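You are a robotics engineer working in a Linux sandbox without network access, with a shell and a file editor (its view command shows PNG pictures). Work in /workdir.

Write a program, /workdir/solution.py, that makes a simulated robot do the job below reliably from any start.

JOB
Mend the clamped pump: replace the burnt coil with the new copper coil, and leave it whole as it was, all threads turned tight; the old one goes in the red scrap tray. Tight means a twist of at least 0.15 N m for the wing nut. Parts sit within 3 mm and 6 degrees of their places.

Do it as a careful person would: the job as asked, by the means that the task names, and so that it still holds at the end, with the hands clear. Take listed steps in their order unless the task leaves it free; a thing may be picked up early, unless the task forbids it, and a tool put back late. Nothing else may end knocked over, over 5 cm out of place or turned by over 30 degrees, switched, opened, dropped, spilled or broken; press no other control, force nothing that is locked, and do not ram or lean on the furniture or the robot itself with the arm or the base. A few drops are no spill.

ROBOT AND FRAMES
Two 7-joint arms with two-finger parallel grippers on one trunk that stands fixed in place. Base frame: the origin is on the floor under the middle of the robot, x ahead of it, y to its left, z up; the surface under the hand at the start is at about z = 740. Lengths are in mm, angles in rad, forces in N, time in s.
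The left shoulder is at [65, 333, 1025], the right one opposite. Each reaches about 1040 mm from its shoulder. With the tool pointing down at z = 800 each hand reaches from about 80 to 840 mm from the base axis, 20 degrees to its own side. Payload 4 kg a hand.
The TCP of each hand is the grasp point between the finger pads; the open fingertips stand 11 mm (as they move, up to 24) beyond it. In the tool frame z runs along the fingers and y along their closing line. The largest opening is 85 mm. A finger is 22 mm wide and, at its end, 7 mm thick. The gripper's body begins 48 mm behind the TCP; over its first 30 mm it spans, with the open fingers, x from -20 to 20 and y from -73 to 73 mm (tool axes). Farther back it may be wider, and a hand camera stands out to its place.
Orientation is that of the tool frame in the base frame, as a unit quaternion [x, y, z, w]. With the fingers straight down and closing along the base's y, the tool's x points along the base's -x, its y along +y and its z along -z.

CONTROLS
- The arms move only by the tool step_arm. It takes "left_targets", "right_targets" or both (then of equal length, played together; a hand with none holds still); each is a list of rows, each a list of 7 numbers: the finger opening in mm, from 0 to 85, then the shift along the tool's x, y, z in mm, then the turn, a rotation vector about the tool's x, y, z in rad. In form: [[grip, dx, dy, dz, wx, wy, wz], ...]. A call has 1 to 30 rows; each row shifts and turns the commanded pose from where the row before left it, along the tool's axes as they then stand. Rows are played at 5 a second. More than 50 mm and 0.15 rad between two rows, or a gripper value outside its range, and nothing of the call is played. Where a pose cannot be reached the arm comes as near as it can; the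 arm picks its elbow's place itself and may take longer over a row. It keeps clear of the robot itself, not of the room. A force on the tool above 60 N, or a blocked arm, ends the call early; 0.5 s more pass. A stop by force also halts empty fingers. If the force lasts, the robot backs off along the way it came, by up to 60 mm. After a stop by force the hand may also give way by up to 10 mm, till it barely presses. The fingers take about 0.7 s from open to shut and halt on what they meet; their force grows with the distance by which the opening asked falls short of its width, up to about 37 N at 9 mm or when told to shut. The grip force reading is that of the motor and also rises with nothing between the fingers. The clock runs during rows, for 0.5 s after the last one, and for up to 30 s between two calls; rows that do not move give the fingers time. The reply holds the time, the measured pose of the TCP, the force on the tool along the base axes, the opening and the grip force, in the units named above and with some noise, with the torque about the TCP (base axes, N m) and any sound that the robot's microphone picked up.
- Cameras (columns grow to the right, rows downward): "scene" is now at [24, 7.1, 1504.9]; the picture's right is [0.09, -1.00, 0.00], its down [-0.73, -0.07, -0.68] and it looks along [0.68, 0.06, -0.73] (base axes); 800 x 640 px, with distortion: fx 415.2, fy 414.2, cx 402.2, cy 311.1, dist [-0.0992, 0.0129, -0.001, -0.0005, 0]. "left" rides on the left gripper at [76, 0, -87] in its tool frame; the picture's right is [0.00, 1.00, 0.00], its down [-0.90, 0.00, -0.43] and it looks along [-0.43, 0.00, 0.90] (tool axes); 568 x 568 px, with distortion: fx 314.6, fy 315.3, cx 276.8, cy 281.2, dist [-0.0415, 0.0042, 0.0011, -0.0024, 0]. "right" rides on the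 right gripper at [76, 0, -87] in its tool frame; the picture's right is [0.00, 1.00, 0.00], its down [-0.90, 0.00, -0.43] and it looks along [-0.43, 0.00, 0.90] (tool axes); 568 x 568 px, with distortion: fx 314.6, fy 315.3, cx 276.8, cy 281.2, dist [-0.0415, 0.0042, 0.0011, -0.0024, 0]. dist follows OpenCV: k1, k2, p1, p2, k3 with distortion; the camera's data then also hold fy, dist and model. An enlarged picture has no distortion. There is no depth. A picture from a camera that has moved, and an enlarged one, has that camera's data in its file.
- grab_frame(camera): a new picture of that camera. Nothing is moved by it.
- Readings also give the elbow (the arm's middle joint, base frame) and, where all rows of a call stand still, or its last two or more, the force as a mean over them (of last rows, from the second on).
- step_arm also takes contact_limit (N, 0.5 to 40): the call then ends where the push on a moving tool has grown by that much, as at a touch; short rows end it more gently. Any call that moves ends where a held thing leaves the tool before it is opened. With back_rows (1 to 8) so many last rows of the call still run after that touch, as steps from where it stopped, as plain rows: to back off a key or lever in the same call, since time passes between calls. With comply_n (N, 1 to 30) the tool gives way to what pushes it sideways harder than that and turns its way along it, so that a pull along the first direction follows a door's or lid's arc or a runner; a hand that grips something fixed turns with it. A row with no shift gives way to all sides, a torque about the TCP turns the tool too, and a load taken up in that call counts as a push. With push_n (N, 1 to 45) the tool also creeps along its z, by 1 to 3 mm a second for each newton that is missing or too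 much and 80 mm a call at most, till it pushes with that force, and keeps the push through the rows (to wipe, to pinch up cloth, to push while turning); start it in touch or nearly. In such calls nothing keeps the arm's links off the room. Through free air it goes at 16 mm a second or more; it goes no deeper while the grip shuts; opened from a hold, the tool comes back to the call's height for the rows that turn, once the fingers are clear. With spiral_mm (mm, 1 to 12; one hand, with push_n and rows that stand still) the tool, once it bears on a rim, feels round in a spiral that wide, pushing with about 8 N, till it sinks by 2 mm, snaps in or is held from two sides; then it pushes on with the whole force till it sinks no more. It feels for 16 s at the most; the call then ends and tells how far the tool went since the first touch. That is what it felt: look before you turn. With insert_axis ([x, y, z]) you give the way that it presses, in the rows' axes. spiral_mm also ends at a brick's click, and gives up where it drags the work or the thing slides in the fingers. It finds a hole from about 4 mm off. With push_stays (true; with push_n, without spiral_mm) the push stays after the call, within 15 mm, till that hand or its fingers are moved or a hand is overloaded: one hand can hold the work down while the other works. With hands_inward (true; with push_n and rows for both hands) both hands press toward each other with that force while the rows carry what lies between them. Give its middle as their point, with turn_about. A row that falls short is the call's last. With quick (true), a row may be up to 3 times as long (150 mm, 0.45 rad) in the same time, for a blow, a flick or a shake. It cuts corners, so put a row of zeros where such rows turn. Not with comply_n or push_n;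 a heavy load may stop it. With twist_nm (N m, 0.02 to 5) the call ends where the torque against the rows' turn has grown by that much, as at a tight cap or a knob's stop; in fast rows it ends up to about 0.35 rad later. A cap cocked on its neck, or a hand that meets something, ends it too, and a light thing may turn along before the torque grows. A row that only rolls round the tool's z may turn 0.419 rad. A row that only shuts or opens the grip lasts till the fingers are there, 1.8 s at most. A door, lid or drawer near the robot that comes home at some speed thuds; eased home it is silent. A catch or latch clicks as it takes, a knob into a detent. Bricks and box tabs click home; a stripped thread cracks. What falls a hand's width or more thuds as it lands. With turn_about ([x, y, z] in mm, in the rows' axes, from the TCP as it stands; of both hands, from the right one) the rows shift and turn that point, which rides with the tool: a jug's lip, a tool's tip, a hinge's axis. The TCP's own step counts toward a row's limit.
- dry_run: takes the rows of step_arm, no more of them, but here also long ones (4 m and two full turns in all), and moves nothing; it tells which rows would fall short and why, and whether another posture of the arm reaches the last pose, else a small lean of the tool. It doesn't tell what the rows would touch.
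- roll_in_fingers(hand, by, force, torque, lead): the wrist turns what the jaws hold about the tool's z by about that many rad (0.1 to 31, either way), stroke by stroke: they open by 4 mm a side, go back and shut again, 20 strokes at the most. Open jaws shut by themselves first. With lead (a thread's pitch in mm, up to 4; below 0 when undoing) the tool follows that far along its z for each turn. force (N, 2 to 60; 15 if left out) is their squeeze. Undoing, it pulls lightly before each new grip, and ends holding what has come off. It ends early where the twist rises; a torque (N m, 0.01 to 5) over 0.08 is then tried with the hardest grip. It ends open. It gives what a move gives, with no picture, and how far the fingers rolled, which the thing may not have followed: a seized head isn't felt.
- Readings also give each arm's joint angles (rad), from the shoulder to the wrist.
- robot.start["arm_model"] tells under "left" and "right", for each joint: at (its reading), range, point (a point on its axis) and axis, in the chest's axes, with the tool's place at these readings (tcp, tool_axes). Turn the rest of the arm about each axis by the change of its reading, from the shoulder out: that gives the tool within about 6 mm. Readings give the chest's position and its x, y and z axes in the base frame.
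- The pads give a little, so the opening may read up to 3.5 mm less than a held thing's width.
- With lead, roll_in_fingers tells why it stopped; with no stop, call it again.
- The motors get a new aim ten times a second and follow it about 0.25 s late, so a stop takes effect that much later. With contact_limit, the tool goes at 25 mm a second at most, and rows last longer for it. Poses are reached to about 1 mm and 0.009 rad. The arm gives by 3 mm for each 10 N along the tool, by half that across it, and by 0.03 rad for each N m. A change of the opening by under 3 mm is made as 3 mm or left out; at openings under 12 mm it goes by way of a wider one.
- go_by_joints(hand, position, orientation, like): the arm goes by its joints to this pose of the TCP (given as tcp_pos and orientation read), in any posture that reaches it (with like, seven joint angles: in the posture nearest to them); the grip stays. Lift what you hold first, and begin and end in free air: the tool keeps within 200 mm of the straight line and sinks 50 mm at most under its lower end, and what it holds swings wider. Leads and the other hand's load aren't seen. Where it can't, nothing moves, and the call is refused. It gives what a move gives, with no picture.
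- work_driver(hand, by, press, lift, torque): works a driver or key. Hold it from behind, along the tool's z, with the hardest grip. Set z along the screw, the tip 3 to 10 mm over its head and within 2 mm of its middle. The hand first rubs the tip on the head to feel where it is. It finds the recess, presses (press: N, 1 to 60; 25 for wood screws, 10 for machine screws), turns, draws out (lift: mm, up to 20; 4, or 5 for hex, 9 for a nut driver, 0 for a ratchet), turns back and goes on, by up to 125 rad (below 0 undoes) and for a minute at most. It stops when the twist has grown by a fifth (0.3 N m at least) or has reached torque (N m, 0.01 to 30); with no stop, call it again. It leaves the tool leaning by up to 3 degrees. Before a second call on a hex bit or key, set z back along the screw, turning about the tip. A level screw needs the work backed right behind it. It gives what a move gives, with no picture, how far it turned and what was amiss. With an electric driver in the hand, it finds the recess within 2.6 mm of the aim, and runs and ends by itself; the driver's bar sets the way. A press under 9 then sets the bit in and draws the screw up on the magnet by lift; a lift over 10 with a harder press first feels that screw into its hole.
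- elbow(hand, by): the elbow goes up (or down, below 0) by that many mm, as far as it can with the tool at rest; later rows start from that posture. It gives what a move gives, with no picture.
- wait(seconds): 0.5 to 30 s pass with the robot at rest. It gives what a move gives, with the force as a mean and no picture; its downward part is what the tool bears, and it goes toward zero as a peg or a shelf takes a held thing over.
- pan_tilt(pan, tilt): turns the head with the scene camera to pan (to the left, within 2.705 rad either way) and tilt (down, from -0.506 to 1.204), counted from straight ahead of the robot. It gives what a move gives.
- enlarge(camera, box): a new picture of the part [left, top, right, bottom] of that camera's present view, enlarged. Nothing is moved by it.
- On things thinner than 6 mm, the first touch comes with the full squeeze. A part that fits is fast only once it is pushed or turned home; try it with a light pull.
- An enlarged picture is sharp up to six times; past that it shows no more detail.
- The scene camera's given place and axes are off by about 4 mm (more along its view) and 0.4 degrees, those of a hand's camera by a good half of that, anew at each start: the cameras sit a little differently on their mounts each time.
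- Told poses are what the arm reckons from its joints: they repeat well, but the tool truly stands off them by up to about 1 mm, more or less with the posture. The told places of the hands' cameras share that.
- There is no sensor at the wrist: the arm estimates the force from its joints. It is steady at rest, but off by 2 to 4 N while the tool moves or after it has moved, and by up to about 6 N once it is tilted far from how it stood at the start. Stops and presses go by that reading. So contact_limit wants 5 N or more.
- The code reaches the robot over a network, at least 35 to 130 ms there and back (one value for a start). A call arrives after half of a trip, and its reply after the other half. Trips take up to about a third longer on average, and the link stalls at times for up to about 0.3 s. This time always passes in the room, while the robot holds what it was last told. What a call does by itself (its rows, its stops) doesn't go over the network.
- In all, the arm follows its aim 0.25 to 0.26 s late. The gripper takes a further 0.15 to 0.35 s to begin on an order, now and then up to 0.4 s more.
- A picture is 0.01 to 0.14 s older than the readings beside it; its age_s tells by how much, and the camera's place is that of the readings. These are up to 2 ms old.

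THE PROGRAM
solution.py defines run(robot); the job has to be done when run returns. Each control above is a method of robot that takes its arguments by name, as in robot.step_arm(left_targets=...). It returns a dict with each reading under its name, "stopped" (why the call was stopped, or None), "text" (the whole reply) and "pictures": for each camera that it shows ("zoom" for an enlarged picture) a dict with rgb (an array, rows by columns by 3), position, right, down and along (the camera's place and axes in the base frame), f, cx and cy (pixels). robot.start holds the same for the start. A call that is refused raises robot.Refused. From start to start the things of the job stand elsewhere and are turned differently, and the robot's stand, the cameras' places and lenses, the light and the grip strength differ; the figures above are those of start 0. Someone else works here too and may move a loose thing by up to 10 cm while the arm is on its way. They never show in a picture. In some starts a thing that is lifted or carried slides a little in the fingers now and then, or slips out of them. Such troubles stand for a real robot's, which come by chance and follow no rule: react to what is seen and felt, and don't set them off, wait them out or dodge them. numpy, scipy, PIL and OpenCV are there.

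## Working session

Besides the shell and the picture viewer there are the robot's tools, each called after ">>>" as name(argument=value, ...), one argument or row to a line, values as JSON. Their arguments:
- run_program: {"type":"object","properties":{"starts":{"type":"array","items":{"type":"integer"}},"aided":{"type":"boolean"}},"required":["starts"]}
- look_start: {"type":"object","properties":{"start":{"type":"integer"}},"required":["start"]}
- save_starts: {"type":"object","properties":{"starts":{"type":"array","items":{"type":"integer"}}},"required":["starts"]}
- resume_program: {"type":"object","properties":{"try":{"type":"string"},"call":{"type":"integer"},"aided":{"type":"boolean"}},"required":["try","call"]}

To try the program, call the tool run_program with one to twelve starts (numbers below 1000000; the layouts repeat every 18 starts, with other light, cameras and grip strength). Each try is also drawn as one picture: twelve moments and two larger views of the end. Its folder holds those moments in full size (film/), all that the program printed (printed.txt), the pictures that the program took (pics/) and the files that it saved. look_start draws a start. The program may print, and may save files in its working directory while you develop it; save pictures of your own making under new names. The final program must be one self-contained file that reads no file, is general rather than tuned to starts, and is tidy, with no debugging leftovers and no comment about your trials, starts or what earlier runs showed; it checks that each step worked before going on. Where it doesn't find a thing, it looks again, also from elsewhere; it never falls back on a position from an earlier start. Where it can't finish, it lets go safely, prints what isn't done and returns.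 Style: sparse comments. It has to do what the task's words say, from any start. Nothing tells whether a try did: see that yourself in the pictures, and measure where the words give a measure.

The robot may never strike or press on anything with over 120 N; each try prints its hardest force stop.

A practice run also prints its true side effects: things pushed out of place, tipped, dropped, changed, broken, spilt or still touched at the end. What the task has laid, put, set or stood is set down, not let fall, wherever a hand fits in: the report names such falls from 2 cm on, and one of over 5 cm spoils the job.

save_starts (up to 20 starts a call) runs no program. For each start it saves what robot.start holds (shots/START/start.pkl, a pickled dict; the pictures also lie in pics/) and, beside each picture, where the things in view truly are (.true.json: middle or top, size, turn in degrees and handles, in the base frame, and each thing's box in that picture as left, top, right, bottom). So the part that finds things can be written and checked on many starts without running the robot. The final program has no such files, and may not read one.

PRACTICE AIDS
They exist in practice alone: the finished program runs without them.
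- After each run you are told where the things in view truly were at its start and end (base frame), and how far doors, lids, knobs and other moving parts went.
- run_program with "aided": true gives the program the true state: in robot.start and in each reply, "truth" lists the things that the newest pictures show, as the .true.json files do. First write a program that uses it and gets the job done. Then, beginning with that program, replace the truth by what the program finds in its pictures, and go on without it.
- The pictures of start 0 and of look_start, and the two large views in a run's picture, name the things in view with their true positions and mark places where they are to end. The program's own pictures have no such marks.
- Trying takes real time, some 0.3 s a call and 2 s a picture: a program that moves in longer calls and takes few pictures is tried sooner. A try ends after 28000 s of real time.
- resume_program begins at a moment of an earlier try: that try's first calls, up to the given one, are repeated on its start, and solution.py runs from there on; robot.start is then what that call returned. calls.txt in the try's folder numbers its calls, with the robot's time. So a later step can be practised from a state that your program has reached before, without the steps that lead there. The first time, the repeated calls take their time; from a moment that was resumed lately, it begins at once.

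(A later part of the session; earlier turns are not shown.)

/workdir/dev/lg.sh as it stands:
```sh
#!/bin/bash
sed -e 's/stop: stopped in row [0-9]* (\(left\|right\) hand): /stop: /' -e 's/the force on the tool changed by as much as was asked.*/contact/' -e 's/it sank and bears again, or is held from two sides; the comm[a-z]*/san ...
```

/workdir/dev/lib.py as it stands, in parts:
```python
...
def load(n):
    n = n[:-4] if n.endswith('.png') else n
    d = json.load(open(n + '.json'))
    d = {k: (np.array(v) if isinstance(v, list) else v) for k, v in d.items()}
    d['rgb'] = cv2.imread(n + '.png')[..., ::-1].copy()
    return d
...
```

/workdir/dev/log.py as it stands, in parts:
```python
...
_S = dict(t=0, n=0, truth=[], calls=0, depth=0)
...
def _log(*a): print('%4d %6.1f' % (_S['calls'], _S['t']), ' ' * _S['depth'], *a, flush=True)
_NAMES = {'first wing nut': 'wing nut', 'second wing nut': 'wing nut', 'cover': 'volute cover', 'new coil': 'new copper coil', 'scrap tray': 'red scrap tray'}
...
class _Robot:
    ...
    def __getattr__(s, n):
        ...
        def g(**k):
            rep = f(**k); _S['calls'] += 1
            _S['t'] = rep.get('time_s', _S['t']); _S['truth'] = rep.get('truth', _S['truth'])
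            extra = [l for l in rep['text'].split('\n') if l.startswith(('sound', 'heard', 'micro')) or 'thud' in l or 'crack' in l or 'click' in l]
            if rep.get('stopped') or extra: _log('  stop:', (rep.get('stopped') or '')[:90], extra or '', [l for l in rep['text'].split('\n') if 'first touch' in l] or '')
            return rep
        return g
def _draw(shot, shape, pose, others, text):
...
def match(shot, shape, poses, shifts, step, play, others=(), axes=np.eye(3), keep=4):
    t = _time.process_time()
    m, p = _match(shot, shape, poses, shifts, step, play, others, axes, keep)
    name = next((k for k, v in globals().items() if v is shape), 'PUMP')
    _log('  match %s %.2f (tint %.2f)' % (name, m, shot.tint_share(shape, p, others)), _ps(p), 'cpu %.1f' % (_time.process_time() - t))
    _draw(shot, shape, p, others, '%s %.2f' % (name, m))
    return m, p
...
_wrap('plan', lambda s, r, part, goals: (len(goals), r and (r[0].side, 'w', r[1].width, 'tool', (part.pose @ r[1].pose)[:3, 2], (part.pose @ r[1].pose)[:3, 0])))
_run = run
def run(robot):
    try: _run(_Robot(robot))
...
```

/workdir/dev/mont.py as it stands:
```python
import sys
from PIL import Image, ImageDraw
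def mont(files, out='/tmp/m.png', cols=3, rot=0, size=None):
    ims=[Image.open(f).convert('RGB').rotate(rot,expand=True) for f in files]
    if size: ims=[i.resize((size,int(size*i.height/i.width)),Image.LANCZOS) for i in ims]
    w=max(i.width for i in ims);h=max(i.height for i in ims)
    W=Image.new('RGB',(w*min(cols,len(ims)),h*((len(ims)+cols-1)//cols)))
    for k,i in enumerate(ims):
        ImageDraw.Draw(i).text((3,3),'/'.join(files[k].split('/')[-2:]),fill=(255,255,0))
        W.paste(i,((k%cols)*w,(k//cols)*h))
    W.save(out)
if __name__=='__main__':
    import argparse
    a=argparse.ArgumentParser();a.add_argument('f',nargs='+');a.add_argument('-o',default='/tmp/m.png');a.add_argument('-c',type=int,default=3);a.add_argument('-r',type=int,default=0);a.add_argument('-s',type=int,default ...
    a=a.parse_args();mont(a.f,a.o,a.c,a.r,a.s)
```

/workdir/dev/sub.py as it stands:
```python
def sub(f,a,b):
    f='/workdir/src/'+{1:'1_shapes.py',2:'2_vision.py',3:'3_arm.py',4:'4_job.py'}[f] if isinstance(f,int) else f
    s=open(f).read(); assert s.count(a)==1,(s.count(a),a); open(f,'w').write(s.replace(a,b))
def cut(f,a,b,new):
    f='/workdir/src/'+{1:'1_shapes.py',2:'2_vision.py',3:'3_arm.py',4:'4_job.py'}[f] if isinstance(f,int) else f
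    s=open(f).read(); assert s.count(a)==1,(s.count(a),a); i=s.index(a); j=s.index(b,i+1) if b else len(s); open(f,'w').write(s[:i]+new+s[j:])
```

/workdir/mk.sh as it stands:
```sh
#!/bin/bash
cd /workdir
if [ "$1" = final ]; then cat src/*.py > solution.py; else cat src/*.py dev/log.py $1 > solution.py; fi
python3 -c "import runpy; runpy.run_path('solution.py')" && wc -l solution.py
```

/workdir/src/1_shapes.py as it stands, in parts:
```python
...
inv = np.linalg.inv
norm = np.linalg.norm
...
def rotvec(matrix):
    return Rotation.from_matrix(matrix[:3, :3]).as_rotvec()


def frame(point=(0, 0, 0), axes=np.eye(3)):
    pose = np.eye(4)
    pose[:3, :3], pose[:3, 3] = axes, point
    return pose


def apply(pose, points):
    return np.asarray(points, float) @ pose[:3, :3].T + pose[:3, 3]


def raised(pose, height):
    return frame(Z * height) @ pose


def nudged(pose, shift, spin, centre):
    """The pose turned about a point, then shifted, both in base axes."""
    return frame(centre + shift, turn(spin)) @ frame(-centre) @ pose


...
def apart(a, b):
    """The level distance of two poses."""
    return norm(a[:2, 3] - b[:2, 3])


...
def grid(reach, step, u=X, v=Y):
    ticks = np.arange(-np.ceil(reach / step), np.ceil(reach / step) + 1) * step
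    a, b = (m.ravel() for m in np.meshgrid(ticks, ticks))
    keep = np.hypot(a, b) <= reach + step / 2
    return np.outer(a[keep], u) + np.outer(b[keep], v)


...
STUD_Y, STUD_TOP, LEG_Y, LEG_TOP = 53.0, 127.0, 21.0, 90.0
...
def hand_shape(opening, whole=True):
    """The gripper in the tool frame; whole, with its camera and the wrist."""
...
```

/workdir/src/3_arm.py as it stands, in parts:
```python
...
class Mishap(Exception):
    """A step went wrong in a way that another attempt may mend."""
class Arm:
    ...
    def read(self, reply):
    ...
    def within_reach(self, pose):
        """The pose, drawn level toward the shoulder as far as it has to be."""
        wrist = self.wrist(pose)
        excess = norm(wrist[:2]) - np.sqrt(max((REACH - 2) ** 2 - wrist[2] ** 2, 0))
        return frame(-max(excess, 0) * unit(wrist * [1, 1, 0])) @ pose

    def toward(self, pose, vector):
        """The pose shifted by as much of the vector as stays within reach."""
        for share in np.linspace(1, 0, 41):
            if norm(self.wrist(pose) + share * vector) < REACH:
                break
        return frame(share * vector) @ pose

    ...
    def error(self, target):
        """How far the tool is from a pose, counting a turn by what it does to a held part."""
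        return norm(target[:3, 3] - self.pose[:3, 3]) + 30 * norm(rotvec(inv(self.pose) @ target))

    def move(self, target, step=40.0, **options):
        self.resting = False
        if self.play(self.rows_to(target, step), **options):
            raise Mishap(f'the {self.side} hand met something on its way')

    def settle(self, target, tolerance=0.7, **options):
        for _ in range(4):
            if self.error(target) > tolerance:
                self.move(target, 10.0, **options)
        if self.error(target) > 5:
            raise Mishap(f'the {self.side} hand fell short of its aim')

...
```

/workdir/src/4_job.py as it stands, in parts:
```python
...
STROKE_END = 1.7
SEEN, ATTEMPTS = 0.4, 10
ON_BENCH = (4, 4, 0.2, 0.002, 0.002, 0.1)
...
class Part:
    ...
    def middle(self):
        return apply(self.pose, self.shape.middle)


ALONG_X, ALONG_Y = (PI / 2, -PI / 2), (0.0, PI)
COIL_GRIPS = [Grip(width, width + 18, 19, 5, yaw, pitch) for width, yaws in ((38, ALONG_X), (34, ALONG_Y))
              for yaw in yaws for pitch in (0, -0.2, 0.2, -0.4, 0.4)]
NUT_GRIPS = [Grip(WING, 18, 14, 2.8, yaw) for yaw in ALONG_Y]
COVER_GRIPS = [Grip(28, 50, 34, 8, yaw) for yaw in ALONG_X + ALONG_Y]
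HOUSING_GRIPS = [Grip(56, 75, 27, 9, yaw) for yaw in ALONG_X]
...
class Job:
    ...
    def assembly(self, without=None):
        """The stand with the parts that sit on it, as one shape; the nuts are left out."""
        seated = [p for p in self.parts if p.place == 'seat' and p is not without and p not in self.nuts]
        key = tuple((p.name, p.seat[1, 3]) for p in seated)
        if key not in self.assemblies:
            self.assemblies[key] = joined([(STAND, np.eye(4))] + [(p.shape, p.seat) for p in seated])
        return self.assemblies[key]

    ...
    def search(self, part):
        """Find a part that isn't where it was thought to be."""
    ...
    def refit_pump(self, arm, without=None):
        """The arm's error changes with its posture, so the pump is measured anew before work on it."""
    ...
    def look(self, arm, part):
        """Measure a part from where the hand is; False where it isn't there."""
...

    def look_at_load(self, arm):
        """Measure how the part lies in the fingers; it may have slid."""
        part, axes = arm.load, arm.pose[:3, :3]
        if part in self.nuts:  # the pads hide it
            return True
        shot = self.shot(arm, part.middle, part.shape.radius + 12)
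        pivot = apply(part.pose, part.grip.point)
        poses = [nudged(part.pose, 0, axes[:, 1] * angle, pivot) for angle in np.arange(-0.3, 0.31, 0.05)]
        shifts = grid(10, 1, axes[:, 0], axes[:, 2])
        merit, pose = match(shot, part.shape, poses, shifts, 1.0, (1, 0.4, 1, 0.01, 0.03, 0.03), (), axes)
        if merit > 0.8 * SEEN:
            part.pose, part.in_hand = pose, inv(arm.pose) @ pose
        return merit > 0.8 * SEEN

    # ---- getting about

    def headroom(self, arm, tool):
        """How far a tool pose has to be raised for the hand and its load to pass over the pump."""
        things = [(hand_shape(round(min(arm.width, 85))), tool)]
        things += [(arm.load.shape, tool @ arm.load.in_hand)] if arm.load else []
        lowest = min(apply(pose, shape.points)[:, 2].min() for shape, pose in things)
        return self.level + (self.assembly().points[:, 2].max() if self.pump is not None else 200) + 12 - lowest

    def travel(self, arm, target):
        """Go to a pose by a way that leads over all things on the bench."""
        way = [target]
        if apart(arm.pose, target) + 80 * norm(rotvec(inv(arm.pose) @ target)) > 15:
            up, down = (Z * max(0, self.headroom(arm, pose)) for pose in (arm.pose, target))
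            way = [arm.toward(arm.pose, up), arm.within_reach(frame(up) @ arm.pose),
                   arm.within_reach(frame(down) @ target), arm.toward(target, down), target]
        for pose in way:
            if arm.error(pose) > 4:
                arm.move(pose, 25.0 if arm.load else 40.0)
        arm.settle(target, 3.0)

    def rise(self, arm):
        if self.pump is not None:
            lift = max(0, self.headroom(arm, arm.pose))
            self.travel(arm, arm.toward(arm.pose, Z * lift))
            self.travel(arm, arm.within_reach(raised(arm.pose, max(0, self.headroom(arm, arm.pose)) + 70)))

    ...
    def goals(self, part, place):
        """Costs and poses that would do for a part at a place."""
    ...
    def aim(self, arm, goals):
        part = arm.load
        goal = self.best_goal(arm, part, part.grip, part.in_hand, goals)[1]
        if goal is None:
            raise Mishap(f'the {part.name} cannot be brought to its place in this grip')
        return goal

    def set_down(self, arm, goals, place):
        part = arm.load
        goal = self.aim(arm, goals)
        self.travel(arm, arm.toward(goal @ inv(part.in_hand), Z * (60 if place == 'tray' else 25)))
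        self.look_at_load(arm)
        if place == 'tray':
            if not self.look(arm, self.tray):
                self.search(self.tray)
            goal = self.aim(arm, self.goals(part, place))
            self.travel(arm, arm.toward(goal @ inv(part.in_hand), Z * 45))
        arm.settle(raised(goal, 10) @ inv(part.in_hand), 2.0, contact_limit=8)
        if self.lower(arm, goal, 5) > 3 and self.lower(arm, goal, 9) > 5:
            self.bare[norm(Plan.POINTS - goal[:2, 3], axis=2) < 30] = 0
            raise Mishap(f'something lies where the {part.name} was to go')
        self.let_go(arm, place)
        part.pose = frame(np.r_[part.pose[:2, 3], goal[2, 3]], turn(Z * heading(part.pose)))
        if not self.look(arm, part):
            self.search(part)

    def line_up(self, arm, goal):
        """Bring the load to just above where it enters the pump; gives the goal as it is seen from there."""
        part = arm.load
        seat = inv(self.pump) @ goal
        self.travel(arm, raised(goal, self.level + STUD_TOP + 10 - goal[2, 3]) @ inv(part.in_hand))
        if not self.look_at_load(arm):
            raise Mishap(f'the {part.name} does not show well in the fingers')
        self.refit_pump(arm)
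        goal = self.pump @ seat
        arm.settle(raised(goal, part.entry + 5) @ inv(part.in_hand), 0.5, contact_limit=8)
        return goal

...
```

```bash
cd /workdir; ./dev/lg.sh 012 | grep -v 'turn_nut\|shut_on left .* wing\|comes_off' | sed -n 28,135p
```

```text
 122 217.2 look left second wing nut -> True [667. 152.9 857.5] y-179.3 l0.0 TRUE [668.0, 153.0] foot 858.0 y0.0 t0
 122 217.2 unscrew left second wing nut
 203 367.9 set_down left bench
 206 376.6 look_at_load left -> True slid [0. 0. 0.] [0. 0. 0.] [498. 231.3 764.7] y45.1 l0.0 TRUE [498.0, 230.0] foot 765.0 y225.0 t0
 208 379.6 stop: contact
 208 379.6 lower left 5 -> gap -0.6 off [-0.7 0.2] TRUE [497.0, 232.0] foot 740.0 y225.0 t1
 210 382.6 let_go left bench -> Mz -0.20
 211 382.6 match NUT 0.83 (tint 0.67) [496.3 232.4 739.7] y44.1 l0.0
 211 382.6 look left second wing nut -> True [496.3 232.4 739.7] y44.1 l0.0 TRUE [497.0, 232.0] foot 740.0 y225.0 t0
 211 382.6 deliver cover bench
 211 382.6 plan cover -> 48 ('left', 'w', 28, 'tool', ([ 0., 0., -1.]), ([-0., -1., 0.]))
 211 382.6 take left cover
 215 387.4 refit_pump left cover -> [667.3 100.7 739.7] y-0.3 l0.0
 216 387.4 match COVER 0.75 (tint 0.91) [667.2 100.6 852. ] y-0.2 l0.2
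 216 387.4 look left cover -> True [667.2 100.6 852. ] y-0.2 l0.2 TRUE [654.0, 100.0] foot 852.0 y0.0 t0
 223 396.5 shut_on left cover -> 28.0 [667. 100.9 902.5] j [ 0.4 0.9 0.2 0.8 -0.2 1.4 1.3] TRUE [653.0, 100.0] foot 851.0 y0.0 t1
 224 398.1 set_down left bench
 227 402.8 match COVER 0.67 (tint 0.79) [432.9 -51.4 764.4] y0.2 l0.6
 227 402.8 look_at_load left -> True slid [0.5 1. 0.1] [ 0.5 -0.3 -0. ] [432.9 -51.4 764.4] y0.2 l0.6 TRUE [419.0, -53.0] foot 763.0 y0.0 t1
 229 405.9 stop: contact
 229 405.9 lower left 5 -> gap 0.8 off [-0.4 -0. ] TRUE [419.0, -53.0] foot 740.0 y0.0 t0
 231 409.0 let_go left bench -> Mz -0.02
 232 409.0 match COVER 0.75 (tint 0.87) [431.8 -52. 739.6] y-0.4 l0.0
 232 409.0 look left cover -> True [431.8 -52. 739.6] y-0.4 l0.0 TRUE [419.0, -53.0] foot 740.0 y0.0 t0
 232 409.0 deliver rotor housing bench
 232 409.0 plan rotor housing -> 40 ('left', 'w', 56, 'tool', ([ 0., 0., -1.]), ([-0., -1., 0.]))
 232 409.0 take left rotor housing
 236 413.6 refit_pump left rotor housing -> [667.1 101. 739.7] y-0.2 l0.0
 237 413.6 match HOUSING 0.79 (tint 0.89) [667.5 100.4 812.7] y-0.1 l0.1
 237 413.6 look left rotor housing -> True [667.5 100.4 812.7] y-0.1 l0.1 TRUE [668.0, 100.0] foot 813.0 y0.0 t0
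 243 422.1 shut_on left rotor housing -> 56.0 [667.2 99.6 851.5] j [ 0.5 1. 0.2 0.9 -0.2 1.3 1.3] TRUE [667.0, 100.0] foot 813.0 y0.0 t1
 244 425.2 set_down left bench
 247 430.0 match HOUSING 0.69 (tint 0.89) [384. 181.5 762.3] y-0.1 l0.4
 247 430.0 look_at_load left -> True slid [-1.6 0.7 1.4] [-0.3 -0. -0.1] [384. 181.5 762.3] y-0.1 l0.4 TRUE [385.0, 180.0] foot 763.0 y0.0 t1
 249 433.3 stop: contact
 249 433.3 lower left 5 -> gap -0.3 off [-0.4 -0.2] TRUE [386.0, 178.0] foot 739.0 y0.0 t1
 251 436.0 let_go left bench -> Mz -0.10
 252 436.0 match HOUSING 0.77 (tint 0.87) [384.3 178.6 739.6] y-0.1 l0.0
 252 436.0 look left rotor housing -> True [384.3 178.6 739.6] y-0.1 l0.0 TRUE [386.0, 178.0] foot 740.0 y0.0 t0
 252 436.0 deliver terminal bridge bench
 252 436.0 plan terminal bridge -> 80 ('left', 'w', 34, 'tool', ([ 0., 0., -1.]), ([-0., -1., 0.]))
 252 436.0 take left terminal bridge
 256 440.8 refit_pump left terminal bridge -> [666.9 100.7 739.7] y-0.2 l0.0
 257 440.8 match BRIDGE 0.84 (tint 0.97) [666.8 100.7 802. ] y-0.2 l0.1
 257 440.8 look left terminal bridge -> True [666.8 100.7 802. ] y-0.2 l0.1 TRUE [668.0, 100.0] foot 802.0 y0.0 t0
 262 447.9 shut_on left terminal bridge -> 33.9 [667.1 100.4 826.9] j [ 0.4 1. 0.2 0.9 -0.2 1.2 1.3] TRUE [667.0, 100.0] foot 802.0 y0.0 t0
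 263 451.5 set_down left bench
 267 456.0 match BRIDGE 0.81 (tint 0.86) [609.7 289.2 764. ] y-0.4 l0.4
 267 456.0 look_at_load left -> True slid [-0.7 0.9 0.8] [-0.1 0.1 0.1] [609.7 289.2 764. ] y-0.4 l0.4 TRUE [611.0, 288.0] foot 764.0 y0.0 t0
 269 459.4 stop: contact
 269 459.4 lower left 5 -> gap -0.3 off [-0. -0.3] TRUE [611.0, 286.0] foot 740.0 y0.0 t0
 271 462.3 let_go left bench -> Mz -0.01
 272 462.3 match BRIDGE 0.87 (tint 0.83) [610. 287.2 739.6] y-0.3 l0.0
 272 462.3 look left terminal bridge -> True [610. 287.2 739.6] y-0.3 l0.0 TRUE [611.0, 286.0] foot 740.0 y0.0 t0
 272 462.3 tell_coils
 275 466.8 deliver burnt coil tray
 275 466.8 plan burnt coil -> 108 None
 275 466.8 plan burnt coil -> 88 ('left', 'w', 38, 'tool', ([ 0., 0., -1.]), ([-0., -1., 0.]))
 275 466.8 take left burnt coil
 278 470.5 refit_pump left burnt coil -> [667.2 100.7 739.7] y-0.2 l0.0
 279 470.5 match BURNT_COIL 0.76 (tint 0.99) [667. 79.8 763.9] y-0.2 l0.3
 279 470.5 look left burnt coil -> True [667. 79.8 763.9] y-0.2 l0.3 TRUE [668.0, 79.0] foot 764.0 y0.0 t0
 283 478.5 shut_on left burnt coil -> 38.1 [667.6 79.6 802. ] j [ 0.5 1.1 0.2 0.9 -0.2 1.2 1.3] TRUE [668.0, 79.0] foot 764.0 y0.0 t0
 284 483.7 set_down left bench
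 287 488.2 match BURNT_COIL 0.86 (tint 0.99) [ 542.3 -160. 763.2] y-0.1 l0.5
 287 488.2 look_at_load left -> True slid [-0.7 0.9 1.6] [ 0. 0.2 -0.1] [ 542.3 -160. 763.2] y-0.1 l0.5 TRUE [543.0, -161.0] foot 764.0 y0.0 t1
 289 491.3 lower left 5 -> gap -0.3 off [-0.1 -0.2] TRUE [543.0, -161.0] foot 740.0 y0.0 t0
 291 494.4 let_go left bench -> Mz -0.15
 292 494.4 match BURNT_COIL 0.82 (tint 0.99) [ 542.2 -160.5 739.4] y-0.2 l0.0
 292 494.4 look left burnt coil -> True [ 542.2 -160.5 739.4] y-0.2 l0.0 TRUE [543.0, -161.0] foot 740.0 y0.0 t0
 292 494.4 plan burnt coil -> 108 ('left', 'w', 34, 'tool', ([ 0.4, -0. , -0.9]), ([ 0.9, -0. , 0.4]))
 292 494.4 take left burnt coil
 297 501.7 match BURNT_COIL 0.89 (tint 0.99) [ 542.2 -160.7 739.8] y-0.0 l0.0
 297 501.7 look left burnt coil -> True [ 542.2 -160.7 739.8] y-0.0 l0.0 TRUE [543.0, -161.0] foot 740.0 y0.0 t0
 303 510.1 shut_on left burnt coil -> 33.9 [ 535. -160.7 775.2] j [ 1.2 1.1 0.6 1.2 -0.3 0.7 -0.7] TRUE [543.0, -162.0] foot 740.0 y0.0 t0
 304 511.5 set_down left tray
 308 516.7 match BURNT_COIL 0.84 (tint 0.90) [ 730.6 -116. 804.2] y-29.6 l0.7
 308 516.7 look_at_load left -> True slid [0.8 0.4 0.4] [-0.1 -0.6 0. ] [ 730.6 -116. 804.2] y-29.6 l0.7 TRUE [731.0, -117.0] foot 805.0 y-29.0 t0
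 309 516.7 match TRAY 0.91 (tint 0.96) [ 727.4 -119.3 739.7] y89.8 l0.0
 309 516.7 look left scrap tray -> True [ 727.4 -119.3 739.7] y89.8 l0.0 TRUE [728.0, -120.0] foot 740.0 y0.0 t0
 314 525.3 lower left 5 -> gap -0.8 off [ 0.6 -0.5] TRUE [729.0, -121.0] foot 744.0 y0.0 t0
 316 528.2 let_go left tray -> Mz -0.06
 317 528.2 match BURNT_COIL 0.91 (tint 0.99) [ 728.1 -119.7 743.8] y0.0 l0.0
 317 528.2 look left burnt coil -> True [ 728.1 -119.7 743.8] y0.0 l0.0 TRUE [728.0, -120.0] foot 744.0 y0.0 t0
 317 528.2 deliver new coil seat
 317 528.2 plan new coil -> 2 ('left', 'w', 38, 'tool', ([ 0., -0., -1.]), ([ 0.3, -0.9, 0. ]))
 317 528.2 take left new coil
 322 534.8 match COIL 0.83 (tint 0.79) [491.3 78.2 739.7] y19.0 l0.1
 322 534.8 look left new coil -> True [491.3 78.2 739.7] y19.0 l0.1 TRUE [493.0, 77.0] foot 740.0 y19.0 t0
 325 540.8 shut_on left new coil -> 38.1 [491.2 77.8 777.1] j [ 0.6 0.8 0.1 1.7 -0.2 0.7 0.8] TRUE [491.0, 77.0] foot 740.0 y19.0 t0
 326 542.2 insert left
 329 548.5 match COIL 0.43 (tint 0.76) [668.5 82.5 869.9] y179.4 l4.0
 329 548.5 look_at_load left -> True slid [6. 0.5 8. ] [-0.1 -4.2 -0.1] [668.5 82.5 869.9] y179.4 l4.0 TRUE [668.0, 77.0] foot 857.0 y180.0 t0
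 330 548.5 refit_pump left -> [667.4 100.6 739.7] y-0.2 l0.0
 331 551.1 stop: contact
Trying again: the left hand met something on its way.
 331 551.1 set_down left bench
 335 559.1 match COIL 0.31 (tint 0.37) [ 542. -159.2 756.3] y-0.7 l11.4
 335 559.1 look_at_load left -> False slid [6. 0.5 8. ] [-0.1 -4.2 -0.1] [ 542.1 -160.6 763.8] y-0.4 l0.2 TRUE [542.0, -180.0] foot 754.0 y1.0 t74
 337 561.6 stop: contact
 337 561.6 lower left 5 -> gap 10.2 off [0.6 0.1] TRUE [543.0, -180.0] foot 740.0 y1.0 t75
 338 563.4 lower left 9 -> gap 0.9 off [1.3 0.9] TRUE [543.0, -182.0] foot 740.0 y-59.0 t90
 340 566.8 let_go left bench -> Mz -0.24
 341 566.8 match COIL 0.27 (tint 0.13) [ 545.1 -174.2 739.7] y-8.5 l0.0
 341 566.8 look left new coil -> False [ 543.8 -159.1 739.7] y-0.3 l0.0 TRUE [543.0, -182.0] foot 740.0 y218.0 t90
 341 566.8 search new coil
 349 582.8 match PUMP 0.86 (tint 0.91) [668.1 97.7 738.6] y0.1 l0.1
 352 587.0 match PUMP 0.82 (tint 0.96) [664.8 98.6 738.7] y0.1 l0.2
```

View /workdir/runs/012_start9/film.png

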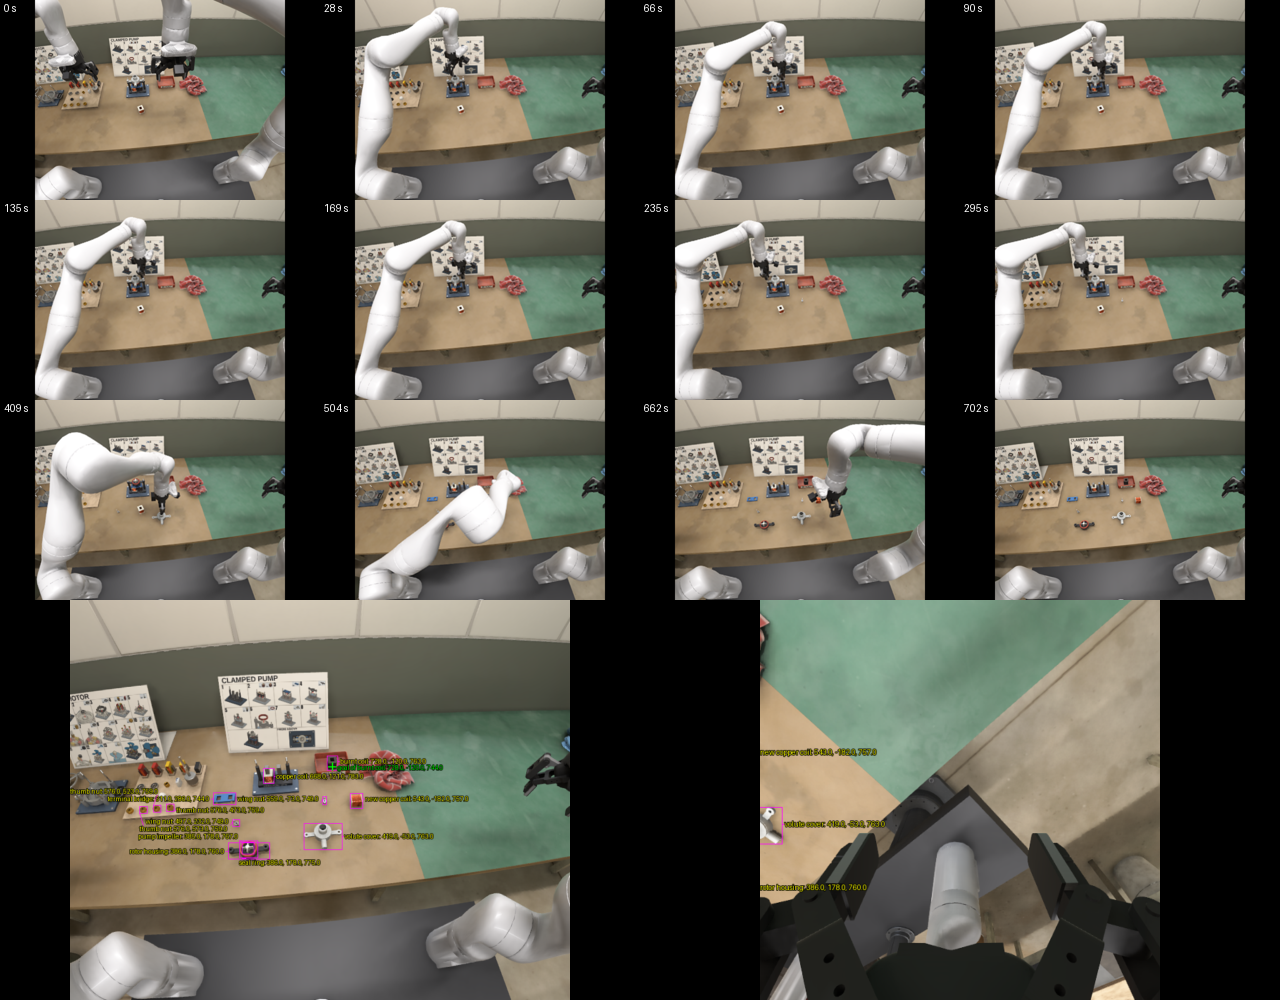

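```bash
cd /workdir; python3 dev/mont.py runs/012_start9/v0322.jpg runs/012_start9/v0329.jpg runs/012_start9/v0335.jpg runs/012_start9/v0341.jpg -c 4 -s 400 -o /tmp/m.png; sed -n 322,334p runs/012_start9/calls.txt | cut -c1-220
```

```text
322 534.9 s enlarge
323 536.9 s step_arm
324 539.1 s step_arm
325 540.8 s step_arm
326 542.2 s step_arm
327 543.8 s step_arm
328 548.5 s step_arm
329 548.6 s enlarge
330 548.8 s enlarge
331 551.1 s step_arm
332 552.2 s step_arm
333 557.4 s step_arm
334 559.1 s step_arm
```

View /tmp/m.png

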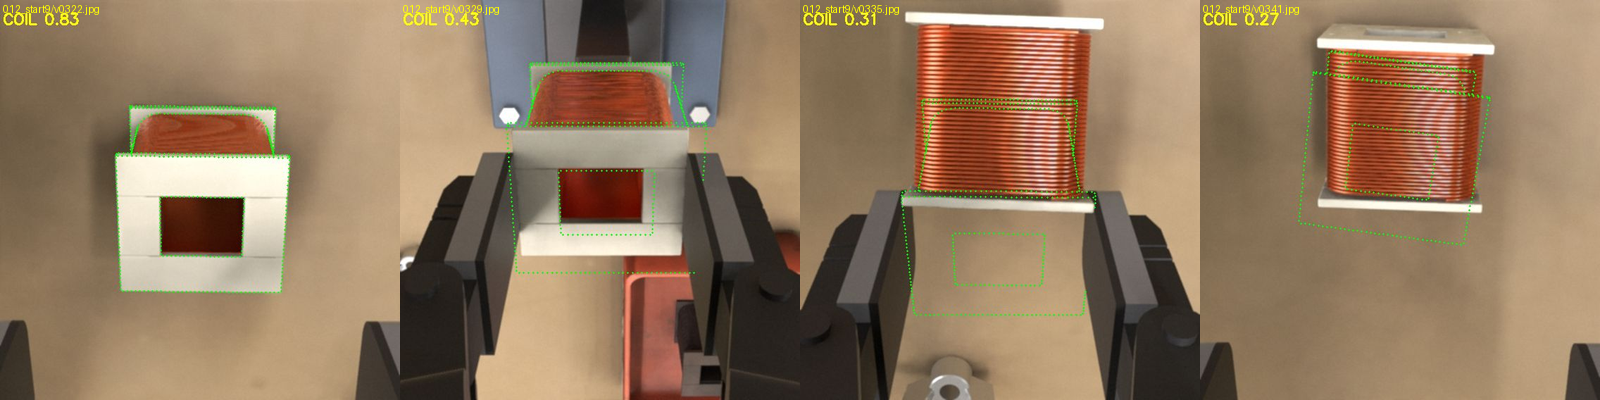

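```bash
cd /workdir; cat > /tmp/e.py <<'EOF'
exec(open('/workdir/dev/sub.py').read())
cut(4, "    def look_at_load(self, arm):", "    # ---- getting about", '''    def look_at_load(self, arm):
        """Measure how the part lies in the fingers; it may have slid or swung."""
        part, axes = arm.load, arm.pose[:3, :3]
        if part in self.nuts:  # the pads hide it
            return True
        gripped = arm.pose @ inv(part.grip.pose)
        shot = self.shot(arm, apply(gripped, part.shape.middle) + 8 * axes[:, 2], part.shape.radius + 18)
        pivot = apply(gripped, part.grip.point)
        shifts = grid(22, 1, axes[:, 0], axes[:, 2]) + 10 * axes[:, 2]
        best = (SEEN, None)
        for swing in (0.3, 1.6):
            poses = [nudged(gripped, 0, axes[:, 1] * angle, pivot) for angle in np.arange(-swing, swing + 0.01, 0.05)]
            fit = match(shot, part.shape, poses, shifts, 1.0, (1, 0.4, 1, 0.01, 0.03, 0.03), (), axes, keep=6)
            best = max(best, fit, key=lambda item: item[0])
            if best[0] > CLEARLY_SEEN:
                break
        if best[1] is not None:
            part.pose, part.in_hand = best[1], inv(arm.pose) @ best[1]
        return best[1] is not None

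''')
sub(4, "SEEN, ATTEMPTS = 0.4, 10", "SEEN, CLEARLY_SEEN, ATTEMPTS = 0.4, 0.58, 12")
sub(4, """        return apply(self.pose, self.shape.middle)

""", """        return apply(self.pose, self.shape.middle)

    def held_well(self):
        slide = self.in_hand @ self.grip.pose
        return norm(apply(self.in_hand, self.grip.point) - apply(inv(self.grip.pose), self.grip.point)) < 9 \\
            and norm(rotvec(slide)) < 0.2

""")
cut(4, "    def headroom(self, arm, tool):", "    def rise(self, arm):", '''    def headroom(self, arm, tool):
        """How far a tool pose has to be raised for the hand and its load to pass over the pump."""
        lowest = apply(tool, hand_shape(round(min(arm.width, 85))).points)[:, 2].min()
        if arm.load:
            lowest = min(lowest, apply(tool @ arm.load.in_hand, arm.load.shape.points)[:, 2].min())
        return self.level + (self.assembly().points[:, 2].max() if self.pump is not None else 200) + 12 - lowest

    def travel(self, arm, target):
        """Go to a pose by a way that leads over all things on the bench, with room for a load to slide."""
        way = [target]
        if apart(arm.pose, target) + 80 * norm(rotvec(inv(arm.pose) @ target)) > 15:
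            up, down = (Z * max(0, self.headroom(arm, pose) + 18 * bool(arm.load)) for pose in (arm.pose, target))
            way = [arm.toward(arm.pose, up), arm.within_reach(frame(up) @ arm.pose),
                   arm.within_reach(frame(down) @ target), arm.toward(target, down), target]
        for pose in way:
            if arm.error(pose) > 4:
                arm.move(pose, 25.0 if arm.load else 40.0)
        arm.settle(target, 3.0)

''')
cut(4, "    def set_down(self, arm, goals, place):", "        arm.settle(raised(goal, 10)", '''    def set_down(self, arm, goals, place):
        part = arm.load
        goal = self.aim(arm, goals)
        self.travel(arm, arm.toward(goal @ inv(part.in_hand), Z * (70 if place == 'tray' else 40)))
        self.look_at_load(arm)
        if place == 'tray':
            if not self.look(arm, self.tray):
                self.search(self.tray)
            goal = self.aim(arm, self.goals(part, place))
            self.travel(arm, arm.toward(goal @ inv(part.in_hand), Z * 45))
        elif not part.held_well():
            goal = self.aim(arm, goals)
            self.travel(arm, arm.toward(goal @ inv(part.in_hand), Z * 20))
''')
cut(4, "        self.travel(arm, raised(goal, self.level + STUD_TOP + 10 - goal[2, 3]) @ inv(part.in_hand))", "        self.refit_pump(arm)\n        goal = self.pump @ seat", '''        above = raised(goal, self.level + STUD_TOP + 10 - goal[2, 3]) @ inv(part.in_hand)
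        self.travel(arm, arm.toward(above, Z * 20))
        if not self.look_at_load(arm) or not part.held_well():
            raise Mishap(f'the {part.name} has shifted in the fingers')
''')
sub(4, """        goal = self.pump @ seat
        arm.settle(""", """        goal = self.pump @ seat
        arm.settle(raised(goal, self.level + STUD_TOP + 6 - goal[2, 3]) @ inv(part.in_hand), 1.5, contact_limit=8)
        arm.settle(""")
sub('/workdir/dev/log.py', "            return rep\n", """            job = _S.get('job')
            for arm in job.arms if job and _S['truth'] else []:
                if arm.load and arm.load.place == 'hand' and arm.side + '_tcp_pos' in rep:
                    tool = frame(rep[arm.side + '_tcp_pos'], Rotation.from_quat(rep[arm.side + '_orientation']).as_matrix())
                    out = [t for t in _S['truth'] if t['name'] == _NAMES.get(arm.load.name, arm.load.name) and 'centre' in t]
                    if not out: continue
                    t = min(out, key=lambda t: norm(np.array(t['centre']) - tool[:3, 3]))
                    rel = apply(inv(tool), t['centre']); old = _S.get('rel')
                    if old is None or old[0] is not arm.load.grip or old[2] is not arm.load: _S['rel'] = (arm.load.grip, rel, arm.load)
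                    elif norm(rel - old[1]) > 3:
                        _log('  TRUE SLIDE', arm.load.name, rel - old[1], 'tilt', t['tilt'], 'foot', t['foot_top_z'][0]); _S['rel'] = (arm.load.grip, rel, arm.load)
            return rep
""")
sub('/workdir/dev/log.py', "_run = run\n", """_init = Job.__init__
def _i(self, r): _init(self, r); _S['job'] = self
Job.__init__ = _i
_run = run
""")
EOF
python3 /tmp/e.py && ./mk.sh
```

```text
1409 solution.py
```

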